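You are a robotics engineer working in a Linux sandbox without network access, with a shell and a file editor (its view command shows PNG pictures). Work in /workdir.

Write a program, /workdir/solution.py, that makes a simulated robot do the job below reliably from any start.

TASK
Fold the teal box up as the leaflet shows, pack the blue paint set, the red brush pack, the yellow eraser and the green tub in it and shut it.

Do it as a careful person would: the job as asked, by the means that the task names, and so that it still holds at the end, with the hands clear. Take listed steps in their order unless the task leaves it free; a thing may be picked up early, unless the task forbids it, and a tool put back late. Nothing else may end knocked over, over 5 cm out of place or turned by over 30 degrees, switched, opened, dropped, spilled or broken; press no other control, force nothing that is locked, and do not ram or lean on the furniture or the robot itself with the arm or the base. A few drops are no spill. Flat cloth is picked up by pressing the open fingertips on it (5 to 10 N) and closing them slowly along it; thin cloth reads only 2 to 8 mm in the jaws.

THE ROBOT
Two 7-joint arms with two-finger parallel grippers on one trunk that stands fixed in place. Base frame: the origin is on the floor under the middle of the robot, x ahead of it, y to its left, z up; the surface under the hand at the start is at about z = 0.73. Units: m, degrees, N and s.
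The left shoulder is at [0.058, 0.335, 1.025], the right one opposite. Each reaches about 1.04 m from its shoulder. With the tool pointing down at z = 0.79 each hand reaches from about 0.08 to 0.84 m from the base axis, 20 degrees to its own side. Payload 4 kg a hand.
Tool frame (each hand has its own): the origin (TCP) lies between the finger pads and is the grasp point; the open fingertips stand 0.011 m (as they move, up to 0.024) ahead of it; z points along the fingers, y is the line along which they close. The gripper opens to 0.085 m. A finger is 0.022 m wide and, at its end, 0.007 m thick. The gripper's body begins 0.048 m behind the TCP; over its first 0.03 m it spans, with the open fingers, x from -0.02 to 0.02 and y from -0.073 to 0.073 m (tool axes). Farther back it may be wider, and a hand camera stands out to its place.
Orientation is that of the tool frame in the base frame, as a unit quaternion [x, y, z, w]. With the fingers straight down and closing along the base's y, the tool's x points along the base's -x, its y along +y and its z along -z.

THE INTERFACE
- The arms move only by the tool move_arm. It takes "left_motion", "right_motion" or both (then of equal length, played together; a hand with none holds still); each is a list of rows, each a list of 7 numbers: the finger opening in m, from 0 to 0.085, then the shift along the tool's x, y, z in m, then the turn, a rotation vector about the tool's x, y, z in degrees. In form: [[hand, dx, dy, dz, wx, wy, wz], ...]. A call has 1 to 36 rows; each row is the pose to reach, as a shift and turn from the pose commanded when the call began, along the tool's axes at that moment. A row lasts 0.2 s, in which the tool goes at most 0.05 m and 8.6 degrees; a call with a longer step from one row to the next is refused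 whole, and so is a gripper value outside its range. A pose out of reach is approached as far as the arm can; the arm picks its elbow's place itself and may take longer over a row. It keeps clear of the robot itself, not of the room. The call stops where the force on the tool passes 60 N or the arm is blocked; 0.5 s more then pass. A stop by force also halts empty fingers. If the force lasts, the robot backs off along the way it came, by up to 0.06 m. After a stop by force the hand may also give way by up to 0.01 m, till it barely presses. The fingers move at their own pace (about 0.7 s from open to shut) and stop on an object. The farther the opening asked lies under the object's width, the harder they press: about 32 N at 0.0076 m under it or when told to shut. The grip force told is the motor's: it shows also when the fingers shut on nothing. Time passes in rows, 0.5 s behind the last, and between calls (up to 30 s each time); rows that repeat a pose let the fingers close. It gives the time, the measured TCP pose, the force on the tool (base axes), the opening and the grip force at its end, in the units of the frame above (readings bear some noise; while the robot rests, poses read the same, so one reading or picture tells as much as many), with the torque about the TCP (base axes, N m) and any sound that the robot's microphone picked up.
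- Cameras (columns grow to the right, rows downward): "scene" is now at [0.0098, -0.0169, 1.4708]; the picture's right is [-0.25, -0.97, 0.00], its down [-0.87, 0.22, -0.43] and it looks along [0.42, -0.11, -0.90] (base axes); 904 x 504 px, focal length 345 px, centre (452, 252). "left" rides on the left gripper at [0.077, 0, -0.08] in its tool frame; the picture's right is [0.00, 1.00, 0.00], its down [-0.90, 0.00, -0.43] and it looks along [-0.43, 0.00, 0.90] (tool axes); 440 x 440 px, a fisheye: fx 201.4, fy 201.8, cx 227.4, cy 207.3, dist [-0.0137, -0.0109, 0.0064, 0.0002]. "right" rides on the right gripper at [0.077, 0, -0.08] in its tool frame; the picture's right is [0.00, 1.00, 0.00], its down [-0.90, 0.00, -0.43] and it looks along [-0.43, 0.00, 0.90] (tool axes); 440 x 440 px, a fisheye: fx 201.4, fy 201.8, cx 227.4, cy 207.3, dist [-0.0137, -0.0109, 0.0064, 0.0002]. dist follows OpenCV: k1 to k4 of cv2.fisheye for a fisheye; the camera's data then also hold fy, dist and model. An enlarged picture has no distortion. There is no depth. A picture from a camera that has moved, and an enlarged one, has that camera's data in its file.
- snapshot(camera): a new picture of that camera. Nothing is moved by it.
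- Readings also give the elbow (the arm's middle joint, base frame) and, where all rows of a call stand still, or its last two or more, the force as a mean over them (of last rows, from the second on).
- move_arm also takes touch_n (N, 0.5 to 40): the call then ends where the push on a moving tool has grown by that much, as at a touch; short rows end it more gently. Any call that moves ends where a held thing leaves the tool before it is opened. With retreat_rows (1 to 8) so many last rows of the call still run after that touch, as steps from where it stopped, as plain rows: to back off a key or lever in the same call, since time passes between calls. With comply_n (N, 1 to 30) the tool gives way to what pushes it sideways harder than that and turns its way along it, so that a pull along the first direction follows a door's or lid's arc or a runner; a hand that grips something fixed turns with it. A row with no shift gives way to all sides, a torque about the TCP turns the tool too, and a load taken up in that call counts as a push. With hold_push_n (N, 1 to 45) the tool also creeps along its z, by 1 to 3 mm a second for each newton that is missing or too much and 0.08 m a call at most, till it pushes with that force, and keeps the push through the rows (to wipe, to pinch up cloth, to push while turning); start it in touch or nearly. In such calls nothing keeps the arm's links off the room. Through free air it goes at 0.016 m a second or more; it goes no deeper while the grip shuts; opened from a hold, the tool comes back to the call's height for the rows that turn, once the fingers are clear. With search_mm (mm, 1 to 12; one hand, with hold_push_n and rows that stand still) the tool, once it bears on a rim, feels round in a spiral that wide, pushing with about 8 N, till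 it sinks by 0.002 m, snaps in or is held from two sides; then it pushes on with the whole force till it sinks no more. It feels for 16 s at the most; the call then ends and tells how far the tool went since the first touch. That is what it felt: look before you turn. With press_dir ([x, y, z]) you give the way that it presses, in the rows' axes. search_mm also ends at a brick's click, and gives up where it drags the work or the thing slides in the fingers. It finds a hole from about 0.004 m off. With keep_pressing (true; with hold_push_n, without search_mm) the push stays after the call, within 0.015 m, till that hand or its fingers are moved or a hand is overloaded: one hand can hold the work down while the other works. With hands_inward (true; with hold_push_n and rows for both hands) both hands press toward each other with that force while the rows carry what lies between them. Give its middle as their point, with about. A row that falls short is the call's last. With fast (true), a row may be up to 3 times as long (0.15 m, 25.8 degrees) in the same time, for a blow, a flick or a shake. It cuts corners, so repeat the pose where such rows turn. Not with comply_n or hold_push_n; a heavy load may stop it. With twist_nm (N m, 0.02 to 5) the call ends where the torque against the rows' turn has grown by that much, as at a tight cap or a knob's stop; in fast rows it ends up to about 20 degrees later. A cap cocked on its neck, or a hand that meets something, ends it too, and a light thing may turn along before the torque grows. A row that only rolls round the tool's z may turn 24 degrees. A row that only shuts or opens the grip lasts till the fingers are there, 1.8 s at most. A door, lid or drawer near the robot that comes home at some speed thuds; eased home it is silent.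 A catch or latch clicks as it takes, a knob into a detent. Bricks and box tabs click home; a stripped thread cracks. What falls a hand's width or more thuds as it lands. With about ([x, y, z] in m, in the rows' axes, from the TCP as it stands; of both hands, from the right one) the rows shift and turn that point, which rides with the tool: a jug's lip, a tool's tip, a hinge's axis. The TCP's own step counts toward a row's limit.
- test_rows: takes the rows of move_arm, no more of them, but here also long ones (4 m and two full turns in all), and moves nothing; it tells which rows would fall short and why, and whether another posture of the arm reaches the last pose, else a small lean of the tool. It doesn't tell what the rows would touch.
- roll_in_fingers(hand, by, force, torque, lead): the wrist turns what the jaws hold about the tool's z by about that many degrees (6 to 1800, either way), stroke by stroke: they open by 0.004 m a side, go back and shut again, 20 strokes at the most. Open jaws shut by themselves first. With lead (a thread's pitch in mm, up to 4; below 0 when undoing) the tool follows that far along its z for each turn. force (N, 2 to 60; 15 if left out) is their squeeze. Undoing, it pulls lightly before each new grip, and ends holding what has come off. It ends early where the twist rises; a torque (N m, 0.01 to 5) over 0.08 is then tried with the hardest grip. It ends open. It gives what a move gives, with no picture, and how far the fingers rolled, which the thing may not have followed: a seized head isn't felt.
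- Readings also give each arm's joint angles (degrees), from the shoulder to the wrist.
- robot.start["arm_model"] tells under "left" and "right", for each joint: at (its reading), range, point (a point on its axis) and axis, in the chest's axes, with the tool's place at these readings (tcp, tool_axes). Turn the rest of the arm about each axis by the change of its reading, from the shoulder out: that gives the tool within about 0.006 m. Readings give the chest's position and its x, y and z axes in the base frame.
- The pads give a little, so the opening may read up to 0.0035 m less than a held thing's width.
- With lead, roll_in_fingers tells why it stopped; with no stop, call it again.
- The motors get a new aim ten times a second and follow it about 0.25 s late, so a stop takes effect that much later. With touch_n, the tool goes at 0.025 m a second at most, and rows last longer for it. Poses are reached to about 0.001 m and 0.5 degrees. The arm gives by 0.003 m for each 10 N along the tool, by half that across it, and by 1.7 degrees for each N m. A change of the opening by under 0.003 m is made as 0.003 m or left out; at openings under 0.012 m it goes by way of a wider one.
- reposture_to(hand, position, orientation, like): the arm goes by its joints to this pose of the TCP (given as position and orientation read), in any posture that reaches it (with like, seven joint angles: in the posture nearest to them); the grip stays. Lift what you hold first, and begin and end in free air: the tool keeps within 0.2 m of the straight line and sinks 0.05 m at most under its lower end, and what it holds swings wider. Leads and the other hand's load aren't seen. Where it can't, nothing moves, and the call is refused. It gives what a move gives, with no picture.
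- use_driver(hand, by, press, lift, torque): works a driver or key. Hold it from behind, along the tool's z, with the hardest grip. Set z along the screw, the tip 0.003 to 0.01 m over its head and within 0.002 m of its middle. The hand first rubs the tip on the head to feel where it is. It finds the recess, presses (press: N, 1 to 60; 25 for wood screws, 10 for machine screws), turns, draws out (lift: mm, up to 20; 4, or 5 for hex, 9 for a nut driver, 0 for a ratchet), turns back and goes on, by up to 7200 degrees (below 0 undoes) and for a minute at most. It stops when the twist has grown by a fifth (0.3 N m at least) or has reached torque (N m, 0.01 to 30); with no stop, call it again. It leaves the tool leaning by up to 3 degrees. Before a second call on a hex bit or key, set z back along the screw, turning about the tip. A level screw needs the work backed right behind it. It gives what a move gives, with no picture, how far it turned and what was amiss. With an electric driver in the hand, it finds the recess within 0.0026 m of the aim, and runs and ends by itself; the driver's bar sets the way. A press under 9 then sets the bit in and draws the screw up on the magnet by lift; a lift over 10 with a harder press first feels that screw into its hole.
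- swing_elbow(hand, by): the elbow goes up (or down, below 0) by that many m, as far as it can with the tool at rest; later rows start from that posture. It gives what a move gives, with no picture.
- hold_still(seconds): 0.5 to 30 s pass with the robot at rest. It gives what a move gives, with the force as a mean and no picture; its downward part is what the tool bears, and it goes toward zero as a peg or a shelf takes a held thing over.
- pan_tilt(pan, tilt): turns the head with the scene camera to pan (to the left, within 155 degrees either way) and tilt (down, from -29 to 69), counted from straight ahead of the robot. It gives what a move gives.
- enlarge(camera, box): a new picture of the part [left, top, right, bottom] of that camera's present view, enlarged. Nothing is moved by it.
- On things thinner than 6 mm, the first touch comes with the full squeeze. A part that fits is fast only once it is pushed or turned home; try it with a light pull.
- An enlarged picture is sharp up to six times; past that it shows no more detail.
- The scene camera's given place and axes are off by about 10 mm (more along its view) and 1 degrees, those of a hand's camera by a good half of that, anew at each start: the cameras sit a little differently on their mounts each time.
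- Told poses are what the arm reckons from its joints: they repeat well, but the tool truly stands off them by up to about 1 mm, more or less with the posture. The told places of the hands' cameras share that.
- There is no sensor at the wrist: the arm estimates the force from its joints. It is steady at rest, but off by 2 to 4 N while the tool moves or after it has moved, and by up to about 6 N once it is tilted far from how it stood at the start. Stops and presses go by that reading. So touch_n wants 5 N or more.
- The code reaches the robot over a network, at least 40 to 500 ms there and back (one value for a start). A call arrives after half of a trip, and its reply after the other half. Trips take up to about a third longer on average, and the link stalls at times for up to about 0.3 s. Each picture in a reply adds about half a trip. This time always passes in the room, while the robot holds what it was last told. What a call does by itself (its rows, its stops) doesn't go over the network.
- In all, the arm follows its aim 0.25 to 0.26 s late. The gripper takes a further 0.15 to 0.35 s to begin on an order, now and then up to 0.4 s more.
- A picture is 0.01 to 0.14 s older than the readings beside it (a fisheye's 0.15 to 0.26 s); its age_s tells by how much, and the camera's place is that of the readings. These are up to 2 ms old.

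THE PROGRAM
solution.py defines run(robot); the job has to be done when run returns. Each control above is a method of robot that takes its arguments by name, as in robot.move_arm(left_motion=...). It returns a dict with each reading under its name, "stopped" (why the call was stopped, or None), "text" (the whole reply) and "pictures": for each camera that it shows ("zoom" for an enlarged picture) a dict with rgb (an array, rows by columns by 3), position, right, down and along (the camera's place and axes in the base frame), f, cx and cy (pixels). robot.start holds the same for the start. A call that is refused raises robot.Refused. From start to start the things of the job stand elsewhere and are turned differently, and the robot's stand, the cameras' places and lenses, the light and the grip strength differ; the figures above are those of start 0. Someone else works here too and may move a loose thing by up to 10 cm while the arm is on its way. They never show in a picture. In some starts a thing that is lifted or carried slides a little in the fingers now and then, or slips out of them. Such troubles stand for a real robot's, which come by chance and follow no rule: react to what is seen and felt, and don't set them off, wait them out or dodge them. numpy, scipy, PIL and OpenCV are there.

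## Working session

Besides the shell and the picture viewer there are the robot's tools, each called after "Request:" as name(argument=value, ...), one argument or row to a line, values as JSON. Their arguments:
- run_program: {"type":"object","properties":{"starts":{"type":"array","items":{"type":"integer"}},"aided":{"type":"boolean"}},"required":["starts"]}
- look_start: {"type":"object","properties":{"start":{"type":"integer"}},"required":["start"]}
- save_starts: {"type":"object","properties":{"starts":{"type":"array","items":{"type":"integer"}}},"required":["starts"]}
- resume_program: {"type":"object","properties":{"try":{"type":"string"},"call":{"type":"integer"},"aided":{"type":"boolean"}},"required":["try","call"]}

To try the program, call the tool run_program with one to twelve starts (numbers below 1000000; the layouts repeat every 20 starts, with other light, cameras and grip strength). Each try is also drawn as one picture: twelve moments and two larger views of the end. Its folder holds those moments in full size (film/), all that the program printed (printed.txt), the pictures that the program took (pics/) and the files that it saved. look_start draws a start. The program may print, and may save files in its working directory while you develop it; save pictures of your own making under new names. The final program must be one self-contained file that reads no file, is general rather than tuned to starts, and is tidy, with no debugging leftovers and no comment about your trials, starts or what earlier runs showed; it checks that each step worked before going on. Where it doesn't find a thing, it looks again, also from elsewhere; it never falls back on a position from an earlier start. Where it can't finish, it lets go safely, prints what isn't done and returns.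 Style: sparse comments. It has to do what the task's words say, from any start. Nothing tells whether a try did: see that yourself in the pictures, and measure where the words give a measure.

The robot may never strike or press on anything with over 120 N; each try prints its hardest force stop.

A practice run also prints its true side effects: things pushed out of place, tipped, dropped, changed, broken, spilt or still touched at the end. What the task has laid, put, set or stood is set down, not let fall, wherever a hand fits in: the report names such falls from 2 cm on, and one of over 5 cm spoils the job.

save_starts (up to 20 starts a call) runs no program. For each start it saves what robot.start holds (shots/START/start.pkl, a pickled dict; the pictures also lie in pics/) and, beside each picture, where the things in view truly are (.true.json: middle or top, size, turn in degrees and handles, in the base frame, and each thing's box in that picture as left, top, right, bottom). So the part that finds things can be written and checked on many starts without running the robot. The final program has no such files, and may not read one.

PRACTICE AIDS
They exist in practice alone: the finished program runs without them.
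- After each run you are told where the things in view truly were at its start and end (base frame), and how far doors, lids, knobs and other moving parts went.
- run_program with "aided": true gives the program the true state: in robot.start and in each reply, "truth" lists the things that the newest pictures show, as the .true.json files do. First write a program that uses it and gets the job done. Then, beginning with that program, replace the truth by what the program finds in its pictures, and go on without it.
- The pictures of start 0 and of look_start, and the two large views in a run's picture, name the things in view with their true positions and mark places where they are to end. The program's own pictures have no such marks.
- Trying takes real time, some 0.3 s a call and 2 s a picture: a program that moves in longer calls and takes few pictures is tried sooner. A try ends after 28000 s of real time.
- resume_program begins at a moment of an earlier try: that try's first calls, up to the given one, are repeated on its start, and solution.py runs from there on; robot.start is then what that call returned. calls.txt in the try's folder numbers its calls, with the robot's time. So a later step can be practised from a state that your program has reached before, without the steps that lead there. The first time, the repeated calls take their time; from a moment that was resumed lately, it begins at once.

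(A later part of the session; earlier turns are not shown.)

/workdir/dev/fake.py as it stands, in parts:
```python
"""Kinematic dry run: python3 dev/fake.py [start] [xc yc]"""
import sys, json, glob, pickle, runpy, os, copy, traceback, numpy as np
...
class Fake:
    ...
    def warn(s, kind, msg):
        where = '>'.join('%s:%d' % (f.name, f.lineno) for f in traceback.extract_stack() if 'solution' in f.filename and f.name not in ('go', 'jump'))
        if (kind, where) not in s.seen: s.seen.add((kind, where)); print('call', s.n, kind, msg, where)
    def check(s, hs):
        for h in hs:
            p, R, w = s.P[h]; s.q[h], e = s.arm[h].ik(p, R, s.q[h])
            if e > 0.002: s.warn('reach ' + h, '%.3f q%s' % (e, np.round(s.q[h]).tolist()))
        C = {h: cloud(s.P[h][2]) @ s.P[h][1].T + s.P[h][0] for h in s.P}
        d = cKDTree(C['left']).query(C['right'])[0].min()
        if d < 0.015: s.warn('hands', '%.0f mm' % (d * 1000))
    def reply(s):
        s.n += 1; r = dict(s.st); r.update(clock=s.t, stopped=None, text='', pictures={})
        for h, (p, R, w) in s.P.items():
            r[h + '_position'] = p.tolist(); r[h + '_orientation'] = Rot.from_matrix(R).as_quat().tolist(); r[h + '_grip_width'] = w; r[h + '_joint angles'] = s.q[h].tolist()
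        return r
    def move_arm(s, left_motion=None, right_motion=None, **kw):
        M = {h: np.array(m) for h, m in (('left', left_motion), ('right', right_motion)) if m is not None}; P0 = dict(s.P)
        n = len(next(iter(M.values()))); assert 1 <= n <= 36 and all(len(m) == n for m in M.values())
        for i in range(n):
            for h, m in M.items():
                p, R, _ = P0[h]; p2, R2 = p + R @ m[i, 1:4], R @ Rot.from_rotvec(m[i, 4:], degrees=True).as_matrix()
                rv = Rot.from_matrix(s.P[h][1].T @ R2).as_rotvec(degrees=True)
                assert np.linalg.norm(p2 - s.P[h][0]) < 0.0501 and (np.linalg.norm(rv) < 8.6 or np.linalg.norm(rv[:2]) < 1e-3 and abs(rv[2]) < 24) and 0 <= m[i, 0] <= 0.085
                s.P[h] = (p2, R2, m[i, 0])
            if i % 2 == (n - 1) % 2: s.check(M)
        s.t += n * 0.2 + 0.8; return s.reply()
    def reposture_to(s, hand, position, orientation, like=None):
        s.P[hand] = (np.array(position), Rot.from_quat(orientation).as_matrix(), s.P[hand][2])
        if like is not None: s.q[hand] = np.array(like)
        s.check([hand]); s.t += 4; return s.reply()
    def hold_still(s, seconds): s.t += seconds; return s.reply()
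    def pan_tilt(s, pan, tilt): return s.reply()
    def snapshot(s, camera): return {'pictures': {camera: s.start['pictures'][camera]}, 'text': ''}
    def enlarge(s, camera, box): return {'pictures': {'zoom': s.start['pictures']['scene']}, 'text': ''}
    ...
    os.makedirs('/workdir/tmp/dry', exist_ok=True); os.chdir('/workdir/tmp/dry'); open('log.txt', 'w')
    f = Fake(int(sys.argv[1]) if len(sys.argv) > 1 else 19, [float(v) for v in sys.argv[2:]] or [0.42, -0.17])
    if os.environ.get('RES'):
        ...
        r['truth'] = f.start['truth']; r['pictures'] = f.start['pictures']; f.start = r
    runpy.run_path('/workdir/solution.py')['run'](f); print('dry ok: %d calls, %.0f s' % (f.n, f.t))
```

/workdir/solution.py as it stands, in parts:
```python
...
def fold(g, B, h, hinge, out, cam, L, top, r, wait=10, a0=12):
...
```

```bash
mkdir -p /workdir/src && cd /workdir/src && cat > a_core.py <<'E'
"""Folds the teal box as its leaflet shows, packs the four goods and shuts it.

Box frame (mm): origin on the table under the middle of the floor, Y toward the front wall,
X along that wall and away from the robot.
"""
import re

import cv2
import numpy as np
from scipy.optimize import least_squares
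from scipy.spatial.transform import Rotation as Rot

HANDS = ('left', 'right')
EX, EY, EZ = np.eye(3)


class Failed(Exception):
    pass


def sind(a):
    return np.sin(np.radians(a))


def cosd(a):
    return np.cos(np.radians(a))


def wrap(a, period=360):
    return (a + period / 2) % period - period / 2


def turn(axis, deg):
    return Rot.from_rotvec(np.asarray(axis) / np.linalg.norm(axis) * np.radians(deg)).as_matrix()


def tip_ahead(opening):
    s = (opening / 2 - 0.0055) / 0.0575
    return 0.011 + 0.0575 * (np.sqrt(1 - s * s) - 0.766)


def stance(cam, lean=0.0, toward=0.0):
    """Fingers down, the hand's camera at heading cam, the hand leaning toward heading toward."""
    x = turn(EZ, cam) @ EX
    return turn(turn(EZ, toward) @ EY, lean) @ np.column_stack([x, np.cross(-EZ, x), -EZ])


class Pose:
    def __init__(self, p, R, w):
        self.p, self.R, self.w = np.array(p, float), R, w

    def moved(self, d=(0, 0, 0), w=None):
        return Pose(self.p + d, self.R, self.w if w is None else w)

    def backed(self, d, w=None):
        return self.moved(-self.R[:, 2] * d, w)

    def toward(self, other, t):
        r = Rot.from_matrix(self.R.T @ other.R).as_rotvec()
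        return Pose(self.p + (other.p - self.p) * t, self.R @ Rot.from_rotvec(r * t).as_matrix(), other.w)


class Frame:
    def __init__(self, o, yaw):
        self.o, self.yaw, self.R = np.array(o, float), yaw, turn(EZ, yaw)

    def world(self, mm):
        return self.o + np.asarray(mm, float) @ self.R.T / 1000

    def local(self, p):
        return (np.asarray(p) - self.o) @ self.R * 1000

    def toward(self, other, t):
        return Frame(self.o + (other.o - self.o) * t, self.yaw + wrap(other.yaw - self.yaw) * t)

    def near(self, other, mm, deg):
        return np.linalg.norm(self.local(other.o)[:2]) < mm and abs(wrap(self.yaw - other.yaw)) < deg

    def tip(self, mm, R, w=0.0, at=(0, 0, 0)):
        """The pose that brings at (mm, tool axes, from between the fingertips) to mm."""
        R = self.R @ R
        return Pose(self.world(mm) - R @ (np.array(at) / 1000 + EZ * tip_ahead(w)), R, w)


class Rig:
    """Moves the hands through absolute poses."""

    def __init__(self, robot):
        self.robot, self.last = robot, robot.start
        self.cmd = {h: self.measured(h) for h in HANDS}

    def measured(self, h):
        r = self.last
        return Pose(r[h + '_position'], Rot.from_quat(r[h + '_orientation']).as_matrix(), r[h + '_grip_width'])

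    def force(self, h):
        return np.array(self.last[h + '_wrist_force'])

    def lag(self, h):
        """How far the hand is pushed off its commanded place, in mm."""
        return (self.measured(h).p - self.cmd[h].p) * 1000

    def sync(self, *hands):
        for h in hands or HANDS:
            self.cmd[h] = self.measured(h).moved(w=self.cmd[h].w)

    def wait(self, seconds):
        self.last = self.robot.hold_still(seconds=seconds)

    def rows(self, paths, step, deg):
        rows, at = {h: [] for h in paths}, self.cmd
        for i in range(max(map(len, paths.values()))):
            to = {h: p[min(i, len(p) - 1)] for h, p in paths.items()}
            n = max(max(np.linalg.norm(to[h].p - at[h].p) / step,
                        np.degrees(Rot.from_matrix(at[h].R.T @ to[h].R).magnitude()) / deg) for h in paths)
            n = max(1, int(np.ceil(n - 1e-6)))
            for h in paths:
                rows[h] += [at[h].toward(to[h], (j + 1) / n) for j in range(n)]
            at = to
        return rows

    def go(self, left=None, right=None, step=0.03, deg=8.0, **options):
        """Returns False if the move was stopped."""
        paths = {h: p if isinstance(p, list) else [p] for h, p in zip(HANDS, (left, right)) if p is not None}
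        for _ in range(40):
            rows, motion = self.rows(paths, step, deg), {}
            for h in paths:
                c = self.cmd[h]
                motion[h + '_motion'] = [[float(np.clip(q.w, 0, 0.085)), *map(float, c.R.T @ (q.p - c.p)),
                                          *map(float, Rot.from_matrix(c.R.T @ q.R).as_rotvec(degrees=True))]
                                         for q in rows[h][:36]]
                self.cmd[h] = rows[h][:36][-1]
            self.last = self.robot.move_arm(**motion, **options)
            why, done = self.last['stopped'], 36
            if why:
                row = re.search(r'row (\d+)', why)
                for h in paths:
                    self.cmd[h] = rows[h][:int(row.group(1)) if row else 1][-1]
                    self.sync(h)
                # Card that springs off a finger counts as a held thing leaving the tool.
                if not (row and 'left the tool' in why):
                    return False
                done = int(row.group(1)) - 1
            paths = {h: r[done:] for h, r in rows.items()}
            if not any(paths.values()):
                return True
        return False

    def move(self, h, path, **options):
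        return self.go(**{h: path}, **options)

    def both(self, pairs, **options):
        return self.go(**{h: [p[h] for p in pairs] for h in HANDS}, **options)

    def reposture(self, h, pose):
        self.last = self.robot.reposture_to(hand=h, position=pose.p.tolist(), like=[0, 40, 0, 90, 0, 60, -100],
                                            orientation=Rot.from_matrix(pose.R).as_quat().tolist())
        self.sync(h)
E
cat > d_job.py <<'E'


CAM = {'left': 90, 'right': -90}
OTHER = {'left': 'right', 'right': 'left'}
SIDE = {'left': -1, 'right': 1}
END = {'left': 1, 'right': -1}
BACK = np.array([0, -86.6, 1.3])


def strip(wall, top, inner, r=50.2):
    """(Y, Z) of the point r along the inner wall, for these folds of the front strip."""
    p, t = np.array([86.6, 1.3]), 0
    for length, a in ((51.2, wall), (6.7, top), (r, inner)):
        t += a
        p = p + length * np.array([cosd(t), sind(t)])
    return p


def strip_face(wall, top, inner, r):
    t = wall + top + inner
    return strip(wall, top, inner, r) + 1.3 * np.array([sind(t), -cosd(t)])


def ray(t):
    """The direction of a panel behind the floor that is folded up by t in all."""
    return np.array([0, -cosd(t), sind(t)])


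def lid_point(back, lid, s):
    return BACK + ray(back) * 51.2 + ray(back + lid) * s


def axes(y, z):
    return np.column_stack([np.cross(y, z), y, z])


class Pad:
    """Poses for the outer finger's pad, d beyond a crease and z above the table."""

    def __init__(self, box, crease, out, cam):
        self.box, self.crease, self.out, self.R = box, np.array(crease, float), out, stance(cam)
        self.side = np.sign(self.R[:, 1] @ out)

    def __call__(self, d, z, lean=12):
        R = turn(np.cross(EZ, self.out), lean) @ self.R
        return self.box.tip(self.crease + self.out * d + EZ * z, R, 0.03, [0, self.side * 15, 0])

    def angle(self, pose):
        p = self.box.local(pose.p + pose.R @ [0, self.side * pose.w / 2, tip_ahead(pose.w)]) - self.crease
        return np.degrees(np.arctan2(p[2] - 1.3, p @ self.out)) - 2


def pads(box, x, z, lift=None):
    return {h: Pad(box, (0, 0, 0), s * EX, CAM[h])(x, z + (lift[h] if lift else 0)) for h, s in SIDE.items()}


class Job:
    def __init__(self, robot):
        self.robot, self.g, self.eyes = robot, Rig(robot), Eyes(robot)
        self.box, self.fold = None, dict.fromkeys(PANELS, 0.0)

    def look(self, *names):
        """Finds the box anew and returns the folds named."""
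        self.box = self.eyes.find_box(self.box, self.fold, names)
        return [self.fold[n] for n in names]

    def park(self, *hands, w=None):
        paths = {}
        for h in hands or HANDS:
            c = self.g.cmd[h]
            paths[h] = [c.moved(EZ * max(0, self.box.o[2] + 0.11 - c.p[2])),
                        self.box.tip([0, END[h] * 170, 110], stance(CAM[h]), c.w if w is None else w)]
        self.g.go(**paths)
        self.g.sync(*paths)

    def hold(self, h, x, y, lean=20, force=18):
        """Holds the box down by its floor; the arm's give keeps up the push."""
        g, R = self.g, stance(CAM[h], lean, CAM[h])
        q = self.box.tip([x, y, 2.6 + 11 * sind(lean)], R, 0.05)
        g.move(h, [q.moved(EZ * 0.075), q.moved(EZ * 0.007)])
        g.sync(h)
        idle = g.force(h)[2]
        g.move(h, q.moved(EZ * -0.008), step=0.005)
        more = np.clip((force / max(g.force(h)[2] - idle, 4) - 1) * max(g.lag(h)[2], 4), -3, 16)
        g.move(h, q.moved(EZ * -(8 + more) / 1000), step=0.005)

    def survey(self):
        g = self.g
        high = {h: np.array([0.40, END[h] * 0.42, 1.03]) for h in HANDS}
        g.go(**{h: Pose(high[h], g.cmd[h].R, 0.0) for h in HANDS})
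        for h in HANDS:
            g.reposture(h, Pose(high[h], stance(CAM[h]), 0.0))
        self.robot.pan_tilt(pan=-10, tilt=60)
        box = self.eyes.find_blank()
        g.go(left=[box.tip([0, 30, 200], stance(60)), box.tip([0, 30, 30], stance(60))])
        if g.go(left=box.tip([0, 30, -15], stance(60)), step=0.003, touch_n=8):
            raise Failed('feeling the table')
        table = g.measured('left').p[2] - tip_ahead(0) - CARD / 1000
        shots = []
        for cam, x, y in ((100, -30, -20), (100, -30, 130), (20, -90, 60), (-50, -90, 130)):
            g.go(left=[g.cmd['left'].moved(EZ * max(0, 0.92 - g.cmd['left'].p[2])),
                       Pose(box.o + [x / 1000, y / 1000, 0.22], stance(cam), 0.0)])
            g.wait(0.5)
            shots.append(self.eyes.shot('left', g.measured('left')))
        g.go(left=Pose(high['left'], stance(90), 0.03))
        self.box = self.eyes.calibrate(Frame([*box.o[:2], table], box.yaw), shots)

    def take(self):
        """Lifts the flat blank between one pad of each hand."""
        g, box = self.g, self.box
        g.both([pads(box, 142, 25)])
        g.sync()
        g.both([pads(box, 141, -0.5)], step=0.01)
        g.both([pads(box, 127.7, -0.5), pads(box, 126.7, 9)], step=0.004)

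    def place_blank(self):
        g = self.g
        for attempt in range(4):
            way = self.eyes.way_to_work(self.box)
            if self.box.near(way[-1], 12, 3):
                return
            g.both([pads(self.box, 142, 130)])
            self.look()
            way = self.eyes.way_to_work(self.box)
            self.take()
            g.both([pads(a.toward(b, t), 126.7, 9) for a, b in zip(way, way[1:]) for t in np.linspace(0.1, 1, 10)],
                   step=0.01, deg=3)
            g.both([pads(way[-1], x, z) for x, z in ((127.7, 2), (142, 2), (142, 25))], step=0.006)
            g.both([pads(way[-1], 150, 130)])
            self.box = way[-1]
            self.look()
        raise Failed('laying the blank straight')

    def buckle(self):
        """Squeezes the blank edge to edge, so that both sides start up along their creases."""
        g, box = self.g, self.box
        self.take()
        for x in (122.7, 116.7, 109.4):
            g.both([pads(box, x, 28, {h: -g.lag(h)[2] for h in HANDS})], step=0.004)
        g.wait(4)
        g.both([pads(box, 142, 28), pads(box, 142, 15)], step=0.01)
        g.sync()
        g.both([pads(box, 150, 110)])

    def bend_side(self, h, start, top, seconds):
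        g, s = self.g, SIDE[h]
        pad = Pad(self.box, [s * 81.5, END[h] * 35, 0], s * EX, CAM[h])
        edge = lambda a: pad(51.2 * cosd(a) - 7, 1 + 46 * (sind(a) - sind(12)))
        face = lambda a: pad(40 * cosd(a), 1.3 + 40 * sind(a), 15)
        g.move(h, pad(60, 80))
        self.hold(OTHER[h], -s * 18, -END[h] * 55)
        g.move(h, pad(60, 30))
        if start < 55:
            g.move(h, [pad(59, 1), pad(45, 1)], step=0.007)
            g.move(h, [edge(a) for a in (24, 36, 48, 60)], step=0.005)
        aim = top + 6
        g.move(h, [face(a) for a in np.linspace(80, aim, 6)], step=0.008)
        for _ in range(3):
            short = top - pad.angle(g.measured(h))
            if short < 1.5:
                break
            aim = min(aim + 2.2 * short, top + 30)
            g.move(h, face(aim), step=0.005)
        g.wait(seconds)
        g.move(h, [face(a) for a in np.linspace(aim, 80, 4)[1:]] + [pad(20, 80)], step=0.015)
        self.park()

    def fold_sides(self):
        self.buckle()
        self.look('side-', 'side+')
        for h, name in zip(HANDS, ('side-', 'side+')):
            self.bend_side(h, self.fold[name], 141, 10)
            self.look('side-', 'side+')

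    def bend_ear(self, h, s, top, seconds):
        g, e = self.g, END[h]
        R = stance(CAM[h], 12 if s < 0 and e < 0 else 0, 0)

        def at(a, off=0, up=0):
            along, normal = np.array([-s * sind(a), e * cosd(a), 0]), np.array([s * cosd(a), e * sind(a), 0])
            half = 1.3 + abs(normal @ R[:, 0]) * 11 + abs(normal @ R[:, 1]) * 10
            return self.box.tip([s * 81.5, e * 83.3, 14 + up] + along * 36 + normal * (half + off), R)

        g.move(h, [at(-15, 16, 70), at(-15, 16)])
        g.move(h, [at(a) for a in np.linspace(-10, top, 11)], step=0.015)
        g.wait(seconds)
        g.move(h, [at(a) for a in np.linspace(top, 65, 5)] + [at(65, 0, 70)], step=0.02)

    def fold_ears(self):
        g = self.g
        for h, y, lean, force, top, seconds in (('left', -50, 25, 15, 152, 6), ('right', 28, 25, 15, 157, 8)):
            self.hold(OTHER[h], 0, y, lean, force)
            for s in (-1, 1):
                self.bend_ear(h, s, top, seconds)
            self.park()
            self.look('side-', 'side+', 'front ear-', 'front ear+', 'back ear-', 'back ear+')
        g.both([pads(self.box, 105, 80), pads(self.box, 105, 38)])
        g.both([pads(self.box, 78, 38)] * 3 + [pads(self.box, 105, 38), pads(self.box, 105, 80)], step=0.01)
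        self.park()
        self.look('side-', 'side+', 'front ear-', 'front ear+', 'back ear-', 'back ear+')

    def raise_front(self):
        g = self.g
        pad = Pad(self.box, (0, 0, 0), EY, 0)
        g.go(left=[pad(204, 90), pad(204, 25)])
        g.sync('left')
        g.go(left=[pad(202.7, -0.5), pad(187.7, -0.5)], step=0.006)
        g.go(left=[pad(141 + 39.7 * cosd(a), 2 + 39.7 * sind(a)) for a in np.linspace(0, 62, 5)], step=0.003)
        g.wait(3)
        g.go(left=[pad(204, 35), pad(204, 25)], step=0.015)
        g.sync('left')
        g.go(left=[pad(202, 2), pad(188, 2)], step=0.007)
        g.go(left=[pad(*strip(1.7 * u, 8 + u, 8 + u) - [6 - 0.3 * u, 12]) for u in (4, 8, 12, 16, 20)], step=0.007)
        g.go(left=[pad(*strip_face(a, b, b, 39), 15) for a, b in ((55, 22), (75, 20), (90, 22))], step=0.007)
        g.go(left=[pad(*strip_face(a, 5, b, 39), 15) for a, b in ((70, 35), (45, 25))] + [pad(175, 80), pad(175, 120)],
             step=0.015)
        g.sync('left')

    def roll_front(self):
        g = self.g
        edge = lambda p, side, lean=0: self.box.tip([0, *p], stance(90, -lean, 90), 0.05, [side * 11, 0, 0])
        g.go(left=[edge((175, 110), -1), edge((175, 70), -1)])
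        g.go(left=[edge(strip_face(*a), -1) for a in ((50, 0, 25, 35), (75, 5, 30, 32), (90, 8, 38, 28))], step=0.01)
        # The narrow wall top only folds if it is pushed close to its own crease.
        g.go(left=edge(strip_face(90, 8, 38, 10), -1), step=0.007)
        g.go(left=[edge(p, -1) for p in ((77, 62), (74, 57), (71, 52), (69, 47), (68, 42), (68, 38))], step=0.003)
        g.wait(2)
        g.go(left=[edge((84, 53), 1), edge(strip_face(90, 80, 25, 30), 1)], step=0.007)
        for arc in (((45, 33, 5), (60, 36, 10), (75, 38, 13)), ((90, 38, 13), (100, 38, 13)),
                    ((110, 38, 13), (120, 42, 13), (130, 48, 13))):
            g.go(left=[edge(strip_face(90, 88, a, r), 1, lean) for a, r, lean in arc], step=0.005, deg=3)
        g.wait(2)
        g.go(left=[edge((68, 20), 1, 10), edge((62, 30), 1, 0), edge((62, 110), 1, 0)], step=0.01)

    def seat_front(self):
        g = self.g
        over = lambda z: self.box.tip([0, 82, z], stance(90))
        g.go(left=[over(100), over(62)])
        g.sync('left')
        g.go(left=over(30), step=0.003)
        g.wait(4)
        g.go(left=over(110))

    def fold_front(self):
        self.hold('right', 0, -26, 33, 30)
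        self.look()
        self.raise_front()
        self.look('front', 'top', 'inner')
        self.roll_front()
        self.park('left')
        self.look('front', 'top', 'inner')
        self.seat_front()
        self.park()
        self.look('front', 'top', 'inner', 'back ear-', 'back ear+')

    def on_flap(self, back, lid, flap, w=0.0):
        t = back + lid + flap
        return self.box.tip(lid_point(back, lid, 163) + ray(t) * 21, axes(-ray(t + 90), -ray(t))).moved(w=w)

    def on_wing(self, s, a, tilt=25, w=0.0, back=42, lid=12):
        up, inside = ray(back + lid), ray(back + lid + 90)
        out, normal = s * EX * cosd(a) + inside * sind(a), inside * cosd(a) - s * EX * sind(a)
        z = -(up * cosd(tilt) + out * sind(tilt))
        return self.box.tip(lid_point(back, lid, 140.3) + s * 77.5 * EX + out * 43 + z * 21, axes(-normal, z)).moved(w=w)

    def raise_back(self):
        g = self.g
        self.hold('left', 0, 28, 25, 20)
        self.look()
        pad = Pad(self.box, BACK * EY, -EY, 0)
        arc = lambda a: pad(51 + 199 * cosd(a), 51.2 * sind(min(0.4 * a, 5)) + 199 * sind(a))
        g.go(right=[pad(266, 100), pad(266, 25)])
        g.sync('right')
        g.go(right=[pad(265, -0.5), pad(251, -0.5)], step=0.006)
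        g.go(right=[arc(a) for a in range(5, 56, 5)], step=0.012)
        g.wait(2)
        g.go(right=[arc(a) for a in (48, 40, 32, 25)] + [pad(267, 95)], step=0.012)
        q = self.on_flap(0, 24, 8)
        g.go(right=[pad(287, 150), q.backed(0.05, 0.07)])
        g.sync('right')
        self.look('back', 'lid', 'flap')
        g.go(right=q.moved(w=0.07), step=0.015)
        g.go(right=q)
        g.go(right=[self.on_flap(a, 18, -a / 10) for a in np.linspace(10, 98, 10)], step=0.015)
        g.wait(2)
        q = self.on_flap(42, 12, 0, 0.085)
        g.go(right=[self.on_flap(a, 12, 0) for a in (85, 72, 60, 50, 42)], step=0.02)
        g.go(right=[q, q, q.backed(0.045)])
        self.look('back', 'lid', 'flap')

    def bend_wing(self, s, top, seconds):
        g, q, up = self.g, self.on_wing(s, 0), self.box.R @ ray(54)
        g.go(right=[self.on_wing(s, 0, 3).moved(up * 0.085, 0.085), q.moved(up * 0.025, 0.085), q.moved(w=0.085)], step=0.025)
        g.go(right=q)
        g.go(right=[self.on_wing(s, a) for a in np.linspace(0, top, 17)], deg=6)
        g.wait(seconds)
        g.go(right=[self.on_wing(s, a) for a in np.linspace(top, 88, 6)])
        q = self.on_wing(s, 88, w=0.035)
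        g.go(right=[q, q, q.backed(0.03), q.moved(up * 0.11)], step=0.02)
        g.go(right=self.on_flap(42, 12, 0, 0.085).backed(0.06))

    def bend_flap(self, top, seconds):
        g, q = self.g, self.on_flap(42, 12, 0)
        g.go(right=q.moved(w=0.085), step=0.02)
        g.go(right=q)
        g.go(right=[self.on_flap(42 - 31 * t, 12 - 12 * t, top * t) for t in np.linspace(0, 1, 15)], deg=5)
        g.wait(seconds)
        g.go(right=[self.on_flap(11 + 29 * t, 0, top + (85 - top) * t) for t in np.linspace(0, 1, 6)])
        q = self.on_flap(40, 0, 85, 0.04)
        g.go(right=[q, q, q.backed(0.07)], step=0.02)
        g.go(right=self.box.tip([0, -330, 300], stance(0), 0.04))

    def fold_lid(self):
        for s in (-1, 1):
            self.bend_wing(s, 152, 12)
            self.look('back', 'lid', 'flap', 'wing-', 'wing+')
        self.bend_flap(140, 8)
        self.park('left')
        self.look('back', 'lid', 'flap', 'wing-', 'wing+')

    def pack(self):
        g = self.g
        for good in GOODS:
            at = self.eyes.find_good(good)
            w, z = (good.size[1] - 3) / 1000, max(5, good.size[2] - 22)
            q = at.tip([0, 0, z], stance(0), w)
            g.go(left=q.moved(EZ * 0.11, w + 0.02))
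            self.eyes.shot('left', g.measured('left'))
            g.go(left=q.moved(w=w + 0.02), step=0.02)
            g.go(left=q)
            p = self.box.tip([*good.place, z + CARD], stance(good.heading), w)
            g.go(left=[q.moved(EZ * 0.07), p.moved(EZ * 0.075)])
            g.go(left=[p.moved(EZ * 0.02), p], step=0.012)
            g.go(left=[p.moved(w=w + 0.008)] * 3 + [p.moved(EZ * 0.11, w + 0.008)], step=0.02)
            self.park('left')
            self.look()

    def shut(self):
        g, box = self.g, self.box
        push = lambda p, lean: box.tip(p, stance(-90, lean, -90), 0, [-11, 0, 0])
        behind = lambda back, lid, s: lid_point(back, lid, s) - ray(back + lid + 90) * 1.3
        front = lambda y, z: box.tip([0, y, z], stance(90, 35, 90), 0.06, [-11, 0, 0])
        tuck = lambda y, z: box.tip([0, y, z], stance(0, 15, 90), 0.06, [0, -30, 0])
        g.go(left=[front(110, 110), front(100, 38), front(88.5, 38)],
             right=[push([0, -330, 200], 0), push([0, -330, 75], 0)], step=0.02)
        g.go(right=[push(behind(b, a, 163) - EZ * 16, 0) for b, a in ((12, 20), (20, 24), (28, 28), (35, 30))], step=0.015)
        g.go(right=[push(behind(36, 28, 140), 35), push(behind(38, 26, 90), 52), push(behind(42, 22, 15), 52)],
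             step=0.015, deg=5)
        g.go(right=[push(behind(b, 20, 8), lean) for b, lean in ((55, 42), (68, 32), (80, 22), (88, 15))]
             + [push(behind(88, 20, 8) + EY * 5, 15)], step=0.008)
        g.wait(4)
        g.go(right=[push(behind(91, a, s), lean)
                    for a, s, lean in ((25, 40, 15), (35, 45, 15), (45, 48, 15), (55, 55, 20), (66, 72, 30))], step=0.008)
        g.go(left=[front(130, 60), tuck(170, 110), tuck(110, 135)])
        g.go(left=tuck(100, 97), step=0.008)
        g.go(right=[push([0, -70, 110], 30), push([0, -110, 70], 20), push([0, -105, 30], 20), push([0, -88.5, 30], 20)],
             step=0.02)
        g.go(left=[tuck(y, z) for y, z in ((88, 88), (78, 78), (74, 70), (74, 59))], step=0.005)
        g.go(left=[tuck(y, z) for y, z in ((110, 59), (112, 45), (112, 34))], step=0.006)
        g.wait(3)
        g.go(left=[tuck(115, 100), tuck(220, 150)], right=[push([0, -120, 40], 20), push([0, -220, 150], 10)])
        self.look('back', 'lid')


STEPS = (Job.survey, Job.place_blank, Job.fold_sides, Job.fold_ears, Job.fold_front,
         Job.raise_back, Job.fold_lid, Job.pack, Job.shut)
E
cat > t_truth.py <<'E'


CARD = 2.6
TRUE = {'side-': 'right side', 'side+': 'left side', 'front ear-': 'right front ear', 'front ear+': 'left front ear', 'back ear-': 'right back ear',
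        'back ear+': 'left back ear', 'front': 'front wall', 'top': 'wall top', 'inner': 'inner wall', 'back': 'back wall', 'lid': 'lid',
        'flap': 'lid flap', 'wing-': 'right lid wing', 'wing+': 'left lid wing'}
PANELS = list(TRUE)


class Good:
    def __init__(s, name, size, place, heading): s.name, s.size, s.place, s.heading = name, size, place, heading


GOODS = (Good('red brush pack', (128, 26, 18), (0, -57), 0), Good('blue paint set', (112, 52, 21), (0, -3), 0),
         Good('yellow eraser', (34, 44, 18), (-28, 47), 90), Good('green tub', (36, 36, 37), (29, 47), 90))


class Eyes:
    def __init__(s, robot): s.robot = robot; s.cam = None

    def zoom(s, c, half):
        cam = s.cam = s.cam or s.robot.snapshot(camera='scene')['pictures']['scene']
        d = c - cam['position']; z = d @ cam['along']
        u, v = d @ cam['right'] / z * cam['f'] + cam['cx'], d @ cam['down'] / z * cam['f'] + cam['cy']
        k = half / z * cam['f']
        return s.robot.enlarge(camera='scene', box=[int(max(0, u - k)), int(max(0, v - k * .56)), int(min(904, u + k)), int(min(504, v + k * .56))])

    def find_blank(s):
        s.robot.snapshot(camera='scene'); return s.robot.box()

    def shot(s, h, pose): return s.robot.snapshot(camera=h)

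    def calibrate(s, box, shots):
        note('table', box.o[2]); s.zoom(box.world([0, -70, 0]), 0.4); return s.robot.box()

    def find_box(s, box, fold, names):
        s.zoom(box.world([0, -70, 20]), 0.34)
        for n in PANELS:
            t = s.robot.things.get('teal box ' + TRUE[n])
            if t: fold[n] = t['now']
        return s.robot.box()

    def way_to_work(s, box):
        x = EDGE[s.robot.layout()]
        T = Frame([np.clip(0.45, x + 0.11, x + 0.2), -0.21, box.o[2]], 0)
        return [box, Frame(box.toward(T, 0.5).o, box.yaw), T]

    def find_good(s, good):
        s.zoom(np.array([0.55, 0.22, 0.75]), 0.33)
        t = s.robot.things[good.name]
        return Frame([*t['centre'][:2], 0.742], wrap(t['yaw'] + (90 if 'eraser' in good.name else 0) - 30, 180) + 30)


EDGE = [0.34, 0.225, 0.31, 0.305, 0.195, 0.225, 0.265, 0.275, 0.23, 0.315, 0.385, 0.375, 0.27, 0.245, 0.36, 0.275, 0.18, 0.3, 0.34, 0.31]
E
cat > z_dev.py <<'E'


import pickle, sys, traceback, time
SHORT = {'right side': 'S-', 'left side': 'S+', 'right front ear': 'EF-', 'left front ear': 'EF+', 'right back ear': 'EB-', 'left back ear': 'EB+',
         'front wall': 'F', 'wall top': 'T', 'inner wall': 'I', 'back wall': 'B', 'lid': 'L', 'lid flap': 'P', 'right lid wing': 'W-', 'left lid wing': 'W+'}
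CENTRES = np.array([[0.525, -0.21], [0.472, -0.249], [0.481, -0.108], [0.49, -0.135], [0.392, -0.167], [0.39, -0.053], [0.444, -0.288], [0.497, -0.15], [0.465, -0.171], [0.501, -0.201],
                    [0.537, -0.136], [0.552, -0.187], [0.511, -0.265], [0.443, -0.16], [0.559, -0.168], [0.504, -0.079], [0.35, -0.144], [0.498, -0.18], [0.564, -0.194], [0.52, -0.163]])


def note(*a):
    with open('log.txt', 'a') as f: print(*a, file=f)


class Watch:
    """Logs every call; keeps the truth of aided runs."""
    def __init__(s, robot):
        s.r, s.seen, s.things, s.n, s.job, s.shown, s.cpu = robot, {}, {}, globals().get('FIRST', 0), None, {}, time.process_time()
        s.absorb(robot.start); s.first = s.box(); s.idx = []

    def absorb(s, r):
        for t in r.get('truth') or []: s.things[t['name']] = t

    def box(s):
        t = s.things.get('teal box')
        return t and Frame([*t['centre'][:2], 0.73], wrap(t['yaw'] + 180))

    def layout(s): return int(np.argmin(np.linalg.norm(CENTRES - s.first.o[:2], axis=1)))

    def line(s, k, r, kw):
        fr = [f for f in traceback.extract_stack()[:-2] if f.name not in ('go', 'move', 'both', 'wait', 'run', '<module>', 'zoom', 'reposture', 'call') and f.filename == run.__code__.co_filename]
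        out = '%3d %s:%d' % (s.n, fr[-1].name if fr else '', fr[-1].lineno if fr else 0)
        B = s.job and s.job.box or s.box()
        if 'clock' in r and B:
            out += ' t%.0f' % r['clock']
            for h in HANDS:
                F = np.array(r[h + '_wrist_force']) @ B.R
                if h + '_motion' not in kw and np.linalg.norm(F) < 6: continue
                R = Rot.from_quat(r[h + '_orientation']).as_matrix(); w = r[h + '_grip_width']
                tip = B.local(r[h + '_position'] + R[:, 2] * tip_ahead(w)); e = B.local(r[h + '_position']) - B.local(s.job.g.cmd[h].p)
                out += ' %s(%.0f,%.0f,%.1f)' % (h[0].upper(), *tip) + (' e(%.0f,%.0f,%.0f)' % tuple(e) if np.abs(e).max() > 1.5 else '') + (' F(%.0f,%.0f,%.0f)' % tuple(F) if np.abs(F).max() > 4.5 else '') + ' w%.1f' % (w * 1000)
        else: out += ' ' + k
        T = s.box()
        if T and B and r.get('truth'):
            d = B.local(T.o); a = wrap(T.yaw - B.yaw); tl = s.things['teal box']['tilt']
            if np.abs(d[:2]).max() > 1.4 or abs(a) > 1.1 or tl: out += ' box(%.0f,%.0f y%.0f t%.0f)' % (*d[:2], a, tl)
            for t in r['truth']:
                n = SHORT.get(t['name'][9:])
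                if n and 'now' in t and (abs(t['now'] - s.shown.get(n, 0)) > 1.5 or k == 'enlarge' and abs(t['now']) > 1.5):
                    s.shown[n] = t['now']; out += ' %s%.0f' % (n + ' ' * (len(n) > 1), t['now'])
        if r.get('stopped'): out += ' STOP ' + str(r['stopped'])[:70]
        for key in r:
            if (key.startswith('hardest') or 'sound' in key or 'heard' in key) and s.seen.get(key) != r[key]:
                s.seen[key] = r[key]; out += ' !! %s %s' % (key[:14], r[key])
        note(out, *[l[:150] for l in r['text'].split('\n') if 'clock' in r and l.split(':')[0] not in r and not l.startswith('stopped') and 'times; it has' not in l and l.strip()])

    def __getattr__(s, k):
        f = getattr(s.r, k)
        if not callable(f) or k == 'Refused': return f
        def call(**kw):
            r = f(**kw); s.n += 1; s.absorb(r); s.line(k, r, kw)
            for name, p in (r.get('pictures') or {}).items():
                s.idx.append(dict(n=s.n, name=name, kw=kw, cam={a: b for a, b in p.items() if a != 'rgb'}, things=dict(s.things), fresh=[t['name'] for t in r.get('truth') or []],
                                  last={a: b for a, b in s.job.g.last.items() if a.startswith(HANDS)}, where=[x.name for x in traceback.extract_stack()[-6:-1]]))
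            return r
        return call


def run(robot):
    robot = Watch(robot); job = robot.job = Job(robot)
    first = globals().get('STAGE', 0)
    if first:
        job.g.wait(0.5); restore(job)
    try:
        for i, step in list(enumerate(STEPS))[first:globals().get('LAST', 99)]:
            note('== stage %d %s (after call %d)' % (i, step.__name__, robot.n))
            pickle.dump(keep(job), open('stage%d.pkl' % i, 'wb'))
            step(job)
    except Failed as e:
        note('FAILED', e); print('FAILED', e)
    except Exception:
        note(traceback.format_exc()); print(traceback.format_exc()[-400:])
    pickle.dump(robot.idx, open('index.pkl', 'wb'))


def keep(job):
    plain = lambda v: ('Frame', v.o.tolist(), v.yaw) if isinstance(v, Frame) else v
    return dict(n=job.robot.n, box=plain(job.box), fold=job.fold, cmd={h: (q.p.tolist(), q.R.tolist(), q.w) for h, q in job.g.cmd.items()}, things=job.robot.things)


def restore(job):
    import base64
    k = pickle.loads(base64.b64decode(KEPT))
    job.box, job.fold = k['box'] and Frame(*k['box'][1:]), k['fold']
    job.g.cmd = {h: Pose(p, np.array(R), w) for h, (p, R, w) in k['cmd'].items()}
    job.robot.things = {**k['things'], **job.robot.things}
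E
cat > mk.py <<'E'
"""mk.py [truth|eyes|final] [run stage [last]] -> solution.py"""
import sys, glob, pickle, base64, py_compile
mode = sys.argv[1]; rd = lambda n: open('/workdir/src/' + n + '.py').read()
parts = {'truth': ['a_core', 't_truth', 'd_job', 'z_dev'], 'eyes': ['a_core', 'b_model', 'c_eyes', 'd_job', 'z_dev'], 'final': ['a_core', 'b_model', 'c_eyes', 'd_job', 'e_run']}[mode]
s = ''.join(map(rd, parts))
if len(sys.argv) > 2:
    if sys.argv[2] != '-':
        d = glob.glob('/workdir/runs/%s_*' % sys.argv[2])[0]; b = open('%s/stage%s.pkl' % (d, sys.argv[3]), 'rb').read(); n = pickle.loads(b)['n']
        s += '\nSTAGE, FIRST, KEPT = %s, %d, %r\n' % (sys.argv[3], n, base64.b64encode(b).decode()); print('resume', d.split('/')[-1], 'call', n)
    if len(sys.argv) > 4: s += 'LAST = %s\n' % sys.argv[4]
open('/workdir/solution.py', 'w').write(s); py_compile.compile('/workdir/solution.py', doraise=True); print(len(s.split('\n')), 'lines')
E
cd /workdir && python3 - <<'E'
s=open('dev/fake.py').read()
s=s.replace("def snapshot(s, camera): return {'pictures': {camera: s.start['pictures'][camera]}, 'text': ''}","def snapshot(s, camera): return {'pictures': {camera: s.start['pictures'][camera]}, 'text': '', 'truth': s.start['truth']}")
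s=s.replace("        s.t += n * 0.2 + 0.8; return s.reply()","""        s.t += n * 0.2 + 0.8; r = s.reply()
        fn = [f.name for f in traceback.extract_stack()]
        if 'touch_n' in kw and 'survey' in fn:
            p, R, w = s.P['left']; s.P['left'] = (p + [0, 0, 0.0176], R, w); r = s.reply(); r['stopped'] = 'touch at row 5'
        if 'place_blank' in fn and len(M) == 2:
            a, b = s.P['left'][0], s.P['right'][0]
            if max(a[2], b[2]) < 0.77:
                t = [t for t in s.start['truth'] if t['name'] == 'teal box'][0]; t['centre'][:2] = ((a + b) / 2)[:2].tolist(); t['yaw'] = np.degrees(np.arctan2(*(b - a)[1::-1])) - 180
        return r""")
s=s.replace("[float(v) for v in sys.argv[2:]] or [0.42, -0.17]","[float(v) for v in sys.argv[2:]]")
s=s.replace("f.name not in ('go', 'jump')","f.name not in ('go', 'jump', 'call', 'run', 'move', 'both')")
s=s.replace("print('dry ok: %d calls, %.0f s' % (f.n, f.t))","print('dry', sys.argv[1:], '%d calls, %.0f s' % (f.n, f.t))")
open('dev/fake.py','w').write(s)
E
python3 src/mk.py truth && for s in 1 16 10; do python3 dev/fake.py $s; done
```

```text
674 lines
call 4 reach left 0.119 q[53.0, 75.0, -11.0, 4.0, 12.0, 115.0, -72.0] survey:307
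call 7 reach left 0.046 q[54.0, 74.0, -6.0, 4.0, 6.0, 108.0, -107.0] survey:313
dry ['1'] 184 calls, 540 s
call 0 reach right 0.012 q[-2.0, 5.0, -6.0, 104.0, 1.0, 71.0, 173.0] survey:302
call 123 reach right 0.006 q[-107.0, 15.0, -50.0, 143.0, -32.0, 38.0, 49.0] fold_lid:527>bend_wing:507
dry ['16'] 184 calls, 534 s
call 0 reach right 0.006 q[-49.0, 12.0, -52.0, 100.0, 10.0, 73.0, 173.0] survey:302
call 128 reach right 0.022 q[-28.0, 73.0, -29.0, 20.0, -2.0, 115.0, 17.0] fold_lid:527>bend_wing:505
call 129 reach right 0.099 q[-20.0, 85.0, -29.0, 4.0, 1.0, 115.0, 17.0] fold_lid:527>bend_wing:506
call 130 reach right 0.099 q[-20.0, 85.0, -30.0, 4.0, 2.0, 115.0, 17.0] fold_lid:527>bend_wing:507
call 146 reach left 0.226 q[54.0, 89.0, 1.0, 4.0, -1.0, 115.0, -54.0] pack:544
call 147 reach left 0.180 q[52.0, 87.0, 16.0, 4.0, -17.0, 110.0, -57.0] pack:545
call 148 reach left 0.053 q[53.0, 86.0, 66.0, 4.0, -67.0, 95.0, -56.0] pack:546
call 149 reach left 0.159 q[47.0, 74.0, 109.0, 4.0, -113.0, 98.0, -64.0] pack:547>park:285
dry ['10'] 184 calls, 540 s
```

```bash
cd /workdir && python3 - <<'E'
import sys,pickle,numpy as np
sys.path.insert(0,'dev'); from arm import Arm
st=pickle.load(open('shots/1/start.pkl','rb'))
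a=Arm(st,'left'); p,R,P,A=a.fk(a.at)
def meet(i,j):
    t=np.linalg.lstsq(np.c_[A[i],-A[j]],P[j]-P[i],rcond=None)[0]; return P[i]+A[i]*t[0], np.linalg.norm(P[i]+A[i]*t[0]-P[j]-A[j]*t[1])
S,E,W=meet(0,1),meet(2,3),meet(5,6); print(S,E,meet(3,4),meet(4,5),W); print('up',np.linalg.norm(E[0]-S[0]),'fore',np.linalg.norm(W[0]-E[0]),'hand',R.T@(p-W[0]))
for j4 in (4,15,25,35,45,60,130,140,145):
    q=a.at.copy(); q[3]=j4; p,R,P,A=a.fk(q); print(j4,np.linalg.norm(meet(5,6)[0]-S[0]).round(3),end='; ')
E
```

```text
(array([0.0599, 0.3299, 1.0248]), np.float64(4.324166894441931e-05)) (array([0.2749165 , 0.40770567, 1.3782115 ]), np.float64(5.533323873669152e-05)) (array([0.27214837, 0.39595807, 1.38213639]), np.float64(2.105063769616533e-05)) (array([0.55234763, 0.29706991, 1.27936638]), np.float64(3.559479600709913e-05)) (array([0.55221905, 0.29667062, 1.27939998]), np.float64(3.7960756580144043e-05))
up 0.42093409156274136 fore 0.31462549366390397 hand [4.99451536e-05 9.84409279e-05 3.09499987e-01]
4 0.735; 15 0.728; 25 0.717; 35 0.7; 45 0.678; 60 0.636; 130 0.32; 140 0.265; 145 0.238; 
```

```bash
cd /workdir && python3 - <<'E'
s=open('src/d_job.py').read()
a=s.index("    def survey(self):"); b=s.index("    def take(self):")
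s=s[:a]+'''    def survey(self):
        """Finds the blank, feels the table's height and calibrates the cameras on the blank."""
        g = self.g
        g.go(**{h: Pose([0.44, g.cmd[h].p[1] + END[h] * 0.06, 1.04], g.cmd[h].R, 0.0) for h in HANDS})
        high = {h: Pose([0.40, END[h] * 0.44, 1.03], stance(CAM[h]), 0.0) for h in HANDS}
        for h in HANDS:
            g.reposture(h, high[h])
        self.robot.pan_tilt(pan=-10, tilt=60)
        box = self.eyes.find_blank()
        g.go(left=Pose(box.o + [-0.05, 0.38, 0.22], stance(90), 0.0),
             right=[box.tip([0, 0, 200], stance(-90)), box.tip([0, 0, 25], stance(-90))])
        if g.go(right=box.tip([0, 0, -15], stance(-90)), step=0.003, touch_n=8):
            raise Failed('feeling the table')
        table = g.measured('right').p[2] - tip_ahead(0) - CARD / 1000
        g.go(right=g.cmd['right'].moved(EZ * 0.2))
        shots = []
        for cam, x, y in ((-100, -20, 20), (-100, -20, -150), (-10, -60, -60), (80, -20, -60), (-10, -40, -220)):
            g.go(right=Pose(box.o + [x / 1000, y / 1000, 0.22], stance(cam), 0.0))
            shots.append(self.eyes.shot('right', g.measured('right')))
        g.go(left=Pose(box.o + [-0.05, 0.22, 0.2], stance(90), 0.0), right=high['right'])
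        shots.append(self.eyes.shot('left', g.measured('left')))
        g.go(left=high['left'])
        self.box = self.eyes.calibrate(Frame([*box.o[:2], table], box.yaw), shots)

'''+s[b:]
a=s.index("    def pack(self):"); b=s.index("    def shut(self):")
s=s[:a]+'''    def grips(self, good, at):
        """The poses that take and set down a good: upright, or leaning along it where the reach asks for that."""
        w, z = (good.size[1] - 3) / 1000, max(6, good.size[2] - 22)
        options = []
        for cam in (0, 180):
            if -150 < wrap(at.yaw + cam) < 120:
                for lean in (0, -14, 14):
                    pair = (at.tip([0, 0, z], stance(cam, lean, cam), w),
                            self.box.tip([*good.place, z + CARD], stance(good.heading, lean, good.heading), w))
                    reach = max(np.linalg.norm(q.backed(0.31).p + EZ * 0.09 - LEFT_SHOULDER) for q in pair)
                    options.append((max(reach, 0.68) + abs(lean) * 3e-4 + abs(wrap(at.yaw + cam - 20)) * 1e-5, pair))
        return min(options, key=lambda o: o[0])[1]

    def pack(self):
        g = self.g
        for good in GOODS:
            q, p = self.grips(good, self.eyes.find_good(good))
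            w = q.w
            g.go(left=q.moved(EZ * 0.09, w + 0.02))
            self.eyes.shot('left', g.measured('left'))
            g.go(left=q.moved(w=w + 0.02), step=0.02)
            g.go(left=q)
            g.go(left=[q.moved(EZ * 0.06), p.moved(EZ * 0.07)])
            g.go(left=[p.moved(EZ * 0.02), p], step=0.012)
            g.go(left=[p.moved(w=w + 0.008)] * 3 + [p.moved(EZ * 0.08, w + 0.008)], step=0.02)
            self.park('left')
            self.look()

'''+s[b:]
s=s.replace("BACK = np.array([0, -86.6, 1.3])\n","BACK = np.array([0, -86.6, 1.3])\nLEFT_SHOULDER = np.array([0.06, 0.33, 1.025])\n")
open('src/d_job.py','w').write(s)
s=open('src/t_truth.py').read()
s=s.replace("""        T = Frame([np.clip(0.45, x + 0.11, x + 0.2), -0.21, box.o[2]], 0)
""","""        xc = np.clip(0.44, x + 0.095, x + 0.21)
        T = Frame([xc, YC[s.robot.layout()], box.o[2]], np.degrees((0.44 - xc) / 0.36))
""")
s+="YC = [-0.18, -0.2, -0.18, -0.18, -0.18, -0.18, -0.21, -0.18, -0.18, -0.19, -0.18, -0.18, -0.18, -0.21, -0.18, -0.18, -0.18, -0.18, -0.18, -0.18]\n"
open('src/t_truth.py','w').write(s)
s=open('dev/fake.py').read()
s=s.replace("p, R, w = s.P['left']; s.P['left'] = (p + [0, 0, 0.0176], R, w)","p, R, w = s.P['right']; s.P['right'] = (p + [0, 0, 0.0176], R, w)")
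s=s.replace("            if e > 0.002:","""            d = np.linalg.norm(p - 0.3095 * R[:, 2] - [0.06, 0.33 if h == 'left' else -0.33, 1.025])
            if not 0.25 < d < 0.707: s.warn('wrist ' + h, '%.3f' % d)
            if e > 0.002:""")
open('dev/fake.py','w').write(s)
E
python3 src/mk.py truth && (for s in 0 1 2 4 5 6 8 9; do python3 dev/fake.py $s; done > tmp/d1.txt & for s in 10 11 12 13 14 16 18; do python3 dev/fake.py $s; done > tmp/d2.txt; wait; cat tmp/d1.txt tmp/d2.txt | cut -c1-130)
```

```text
691 lines
dry ['0'] 183 calls, 537 s
dry ['1'] 183 calls, 538 s
dry ['2'] 183 calls, 531 s
dry ['4'] 183 calls, 538 s
dry ['5'] 183 calls, 536 s
dry ['6'] 183 calls, 535 s
dry ['8'] 183 calls, 534 s
dry ['9'] 183 calls, 534 s
call 15 wrist right 0.730 place_blank:340
call 16 wrist right 0.720 place_blank:343>take:329
call 17 wrist right 0.713 place_blank:343>take:331
call 18 wrist right 0.708 place_blank:343>take:332
call 120 wrist right 0.246 fold_lid:533>bend_wing:511
call 121 wrist right 0.246 fold_lid:533>bend_wing:512
call 122 wrist right 0.246 fold_lid:533>bend_wing:513
call 122 reach right 0.018 q[-101.0, 35.0, -67.0, 143.0, -25.0, 15.0, 40.0] fold_lid:533>bend_wing:513
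dry ['10'] 183 calls, 539 s
call 122 wrist right 0.243 fold_lid:533>bend_wing:513
call 122 reach right 0.006 q[-102.0, 37.0, -68.0, 143.0, -19.0, 17.0, 35.0] fold_lid:533>bend_wing:513
call 163 wrist left 0.714 pack:557
call 164 wrist left 0.710 pack:559
call 166 wrist left 0.708 pack:561
dry ['11'] 183 calls, 535 s
call 15 wrist left 0.746 place_blank:340
call 15 reach left 0.098 q[65.0, 79.0, 46.0, 4.0, -36.0, 108.0, -173.0] place_blank:340
call 16 wrist left 0.736 place_blank:343>take:329
call 16 reach left 0.030 q[70.0, 79.0, 54.0, 4.0, -42.0, 98.0, -173.0] place_blank:343>take:329
call 17 wrist left 0.729 place_blank:343>take:331
call 17 reach left 0.006 q[75.0, 82.0, 64.0, 16.0, -51.0, 89.0, -173.0] place_blank:343>take:331
call 18 wrist left 0.728 place_blank:343>take:332
call 19 wrist left 0.723 place_blank:344
dry ['12'] 183 calls, 535 s
dry ['13'] 183 calls, 533 s
call 15 wrist right 0.738 place_blank:340
call 15 reach right 0.043 q[15.0, 78.0, -8.0, 4.0, 7.0, 115.0, -98.0] place_blank:340
call 16 wrist right 0.728 place_blank:343>take:329
call 17 wrist right 0.721 place_blank:343>take:331
call 18 wrist right 0.716 place_blank:343>take:332
call 122 wrist right 0.247 fold_lid:533>bend_wing:513
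dry ['14'] 183 calls, 534 s
dry ['16'] 183 calls, 532 s
dry ['18'] 183 calls, 538 s
```

```bash
cd /workdir
python3 - <<'E'
s=open('src/d_job.py').read()
s=s.replace("LEFT_SHOULDER = np.array([0.06, 0.33, 1.025])\n","")
s=s.replace('''def pads(box, x, z, lift=None):
    return {h: Pad(box, (0, 0, 0), s * EX, CAM[h])(x, z + (lift[h] if lift else 0)) for h, s in SIDE.items()}
''','''def pads(box, x, z, y=0, lean=12, lift=None):
    return {h: Pad(box, (0, y, 0), s * EX, CAM[h])(x, z + (lift[h] if lift else 0), lean) for h, s in SIDE.items()}


def stretch(h, pose):
    """The distance from shoulder to wrist; the arm is straight at 0.735 m."""
    return np.linalg.norm(pose.backed(0.31).p - [0.06, END[h] * 0.33, 1.025])
''')
s=s.replace("np.linalg.norm(q.backed(0.31).p + EZ * 0.09 - LEFT_SHOULDER)","stretch('left', q.moved(EZ * 0.09))")
s=s.replace("pads(box, x, 28, {h:","pads(box, x, 28, lift={h:")
a=s.index("    def take(self):"); b=s.index("    def buckle(self):")
s=s[:a]+'''    def take(self, *grip):
        """Lifts the flat blank between one pad of each hand."""
        g, box = self.g, self.box
        g.both([pads(box, 142, 25, *grip)])
        g.sync()
        g.both([pads(box, 141, -0.5, *grip)], step=0.01)
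        g.both([pads(box, 127.7, -0.5, *grip), pads(box, 126.7, 9, *grip)], step=0.004)

    def place_blank(self):
        g = self.g
        for attempt in range(4):
            way = self.eyes.way_to_work(self.box)
            if self.box.near(way[-1], 12, 3):
                return
            grip = min(((y, lean) for lean in (12, 8) for y in (0, -35, 35, -70, 70)),
                       key=lambda k: max(0.7, *(stretch(h, q) for h, q in pads(self.box, 142, 25, *k).items())))
            g.both([pads(self.box, 142, 70, *grip)])
            self.look()
            way = self.eyes.way_to_work(self.box)
            self.take(*grip)
            g.both([pads(a.toward(b, t), 126.7, 9, *grip) for a, b in zip(way, way[1:]) for t in np.linspace(0.1, 1, 10)],
                   step=0.01, deg=3)
            g.both([pads(way[-1], x, z, *grip) for x, z in ((127.7, 2), (142, 2), (142, 25))], step=0.006)
            g.both([pads(way[-1], 145, 100)])
            self.box = way[-1]
            self.look()
        raise Failed('laying the blank straight')

'''+s[b:]
open('src/d_job.py','w').write(s)
s=open('src/t_truth.py').read()
s=s.replace("np.clip(0.44, x + 0.095","np.clip(0.45, x + 0.095").replace("(0.44 - xc)","(0.452 - xc)")
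open('src/t_truth.py','w').write(s)
E
python3 src/mk.py truth && (for s in 10 11 16; do python3 dev/fake.py $s; done > tmp/d1.txt & for s in 12 14 4; do python3 dev/fake.py $s; done > tmp/d2.txt; wait; cat tmp/d1.txt tmp/d2.txt | cut -c1-130)
```

```text
697 lines
call 122 wrist right 0.248 fold_lid:539>bend_wing:519
dry ['10'] 183 calls, 537 s
call 163 wrist left 0.714 pack:563
call 164 wrist left 0.710 pack:565
call 166 wrist left 0.708 pack:567
dry ['11'] 183 calls, 534 s
dry ['16'] 183 calls, 532 s
dry ['12'] 190 calls, 548 s
dry ['14'] 183 calls, 533 s
dry ['4'] 183 calls, 538 s
```

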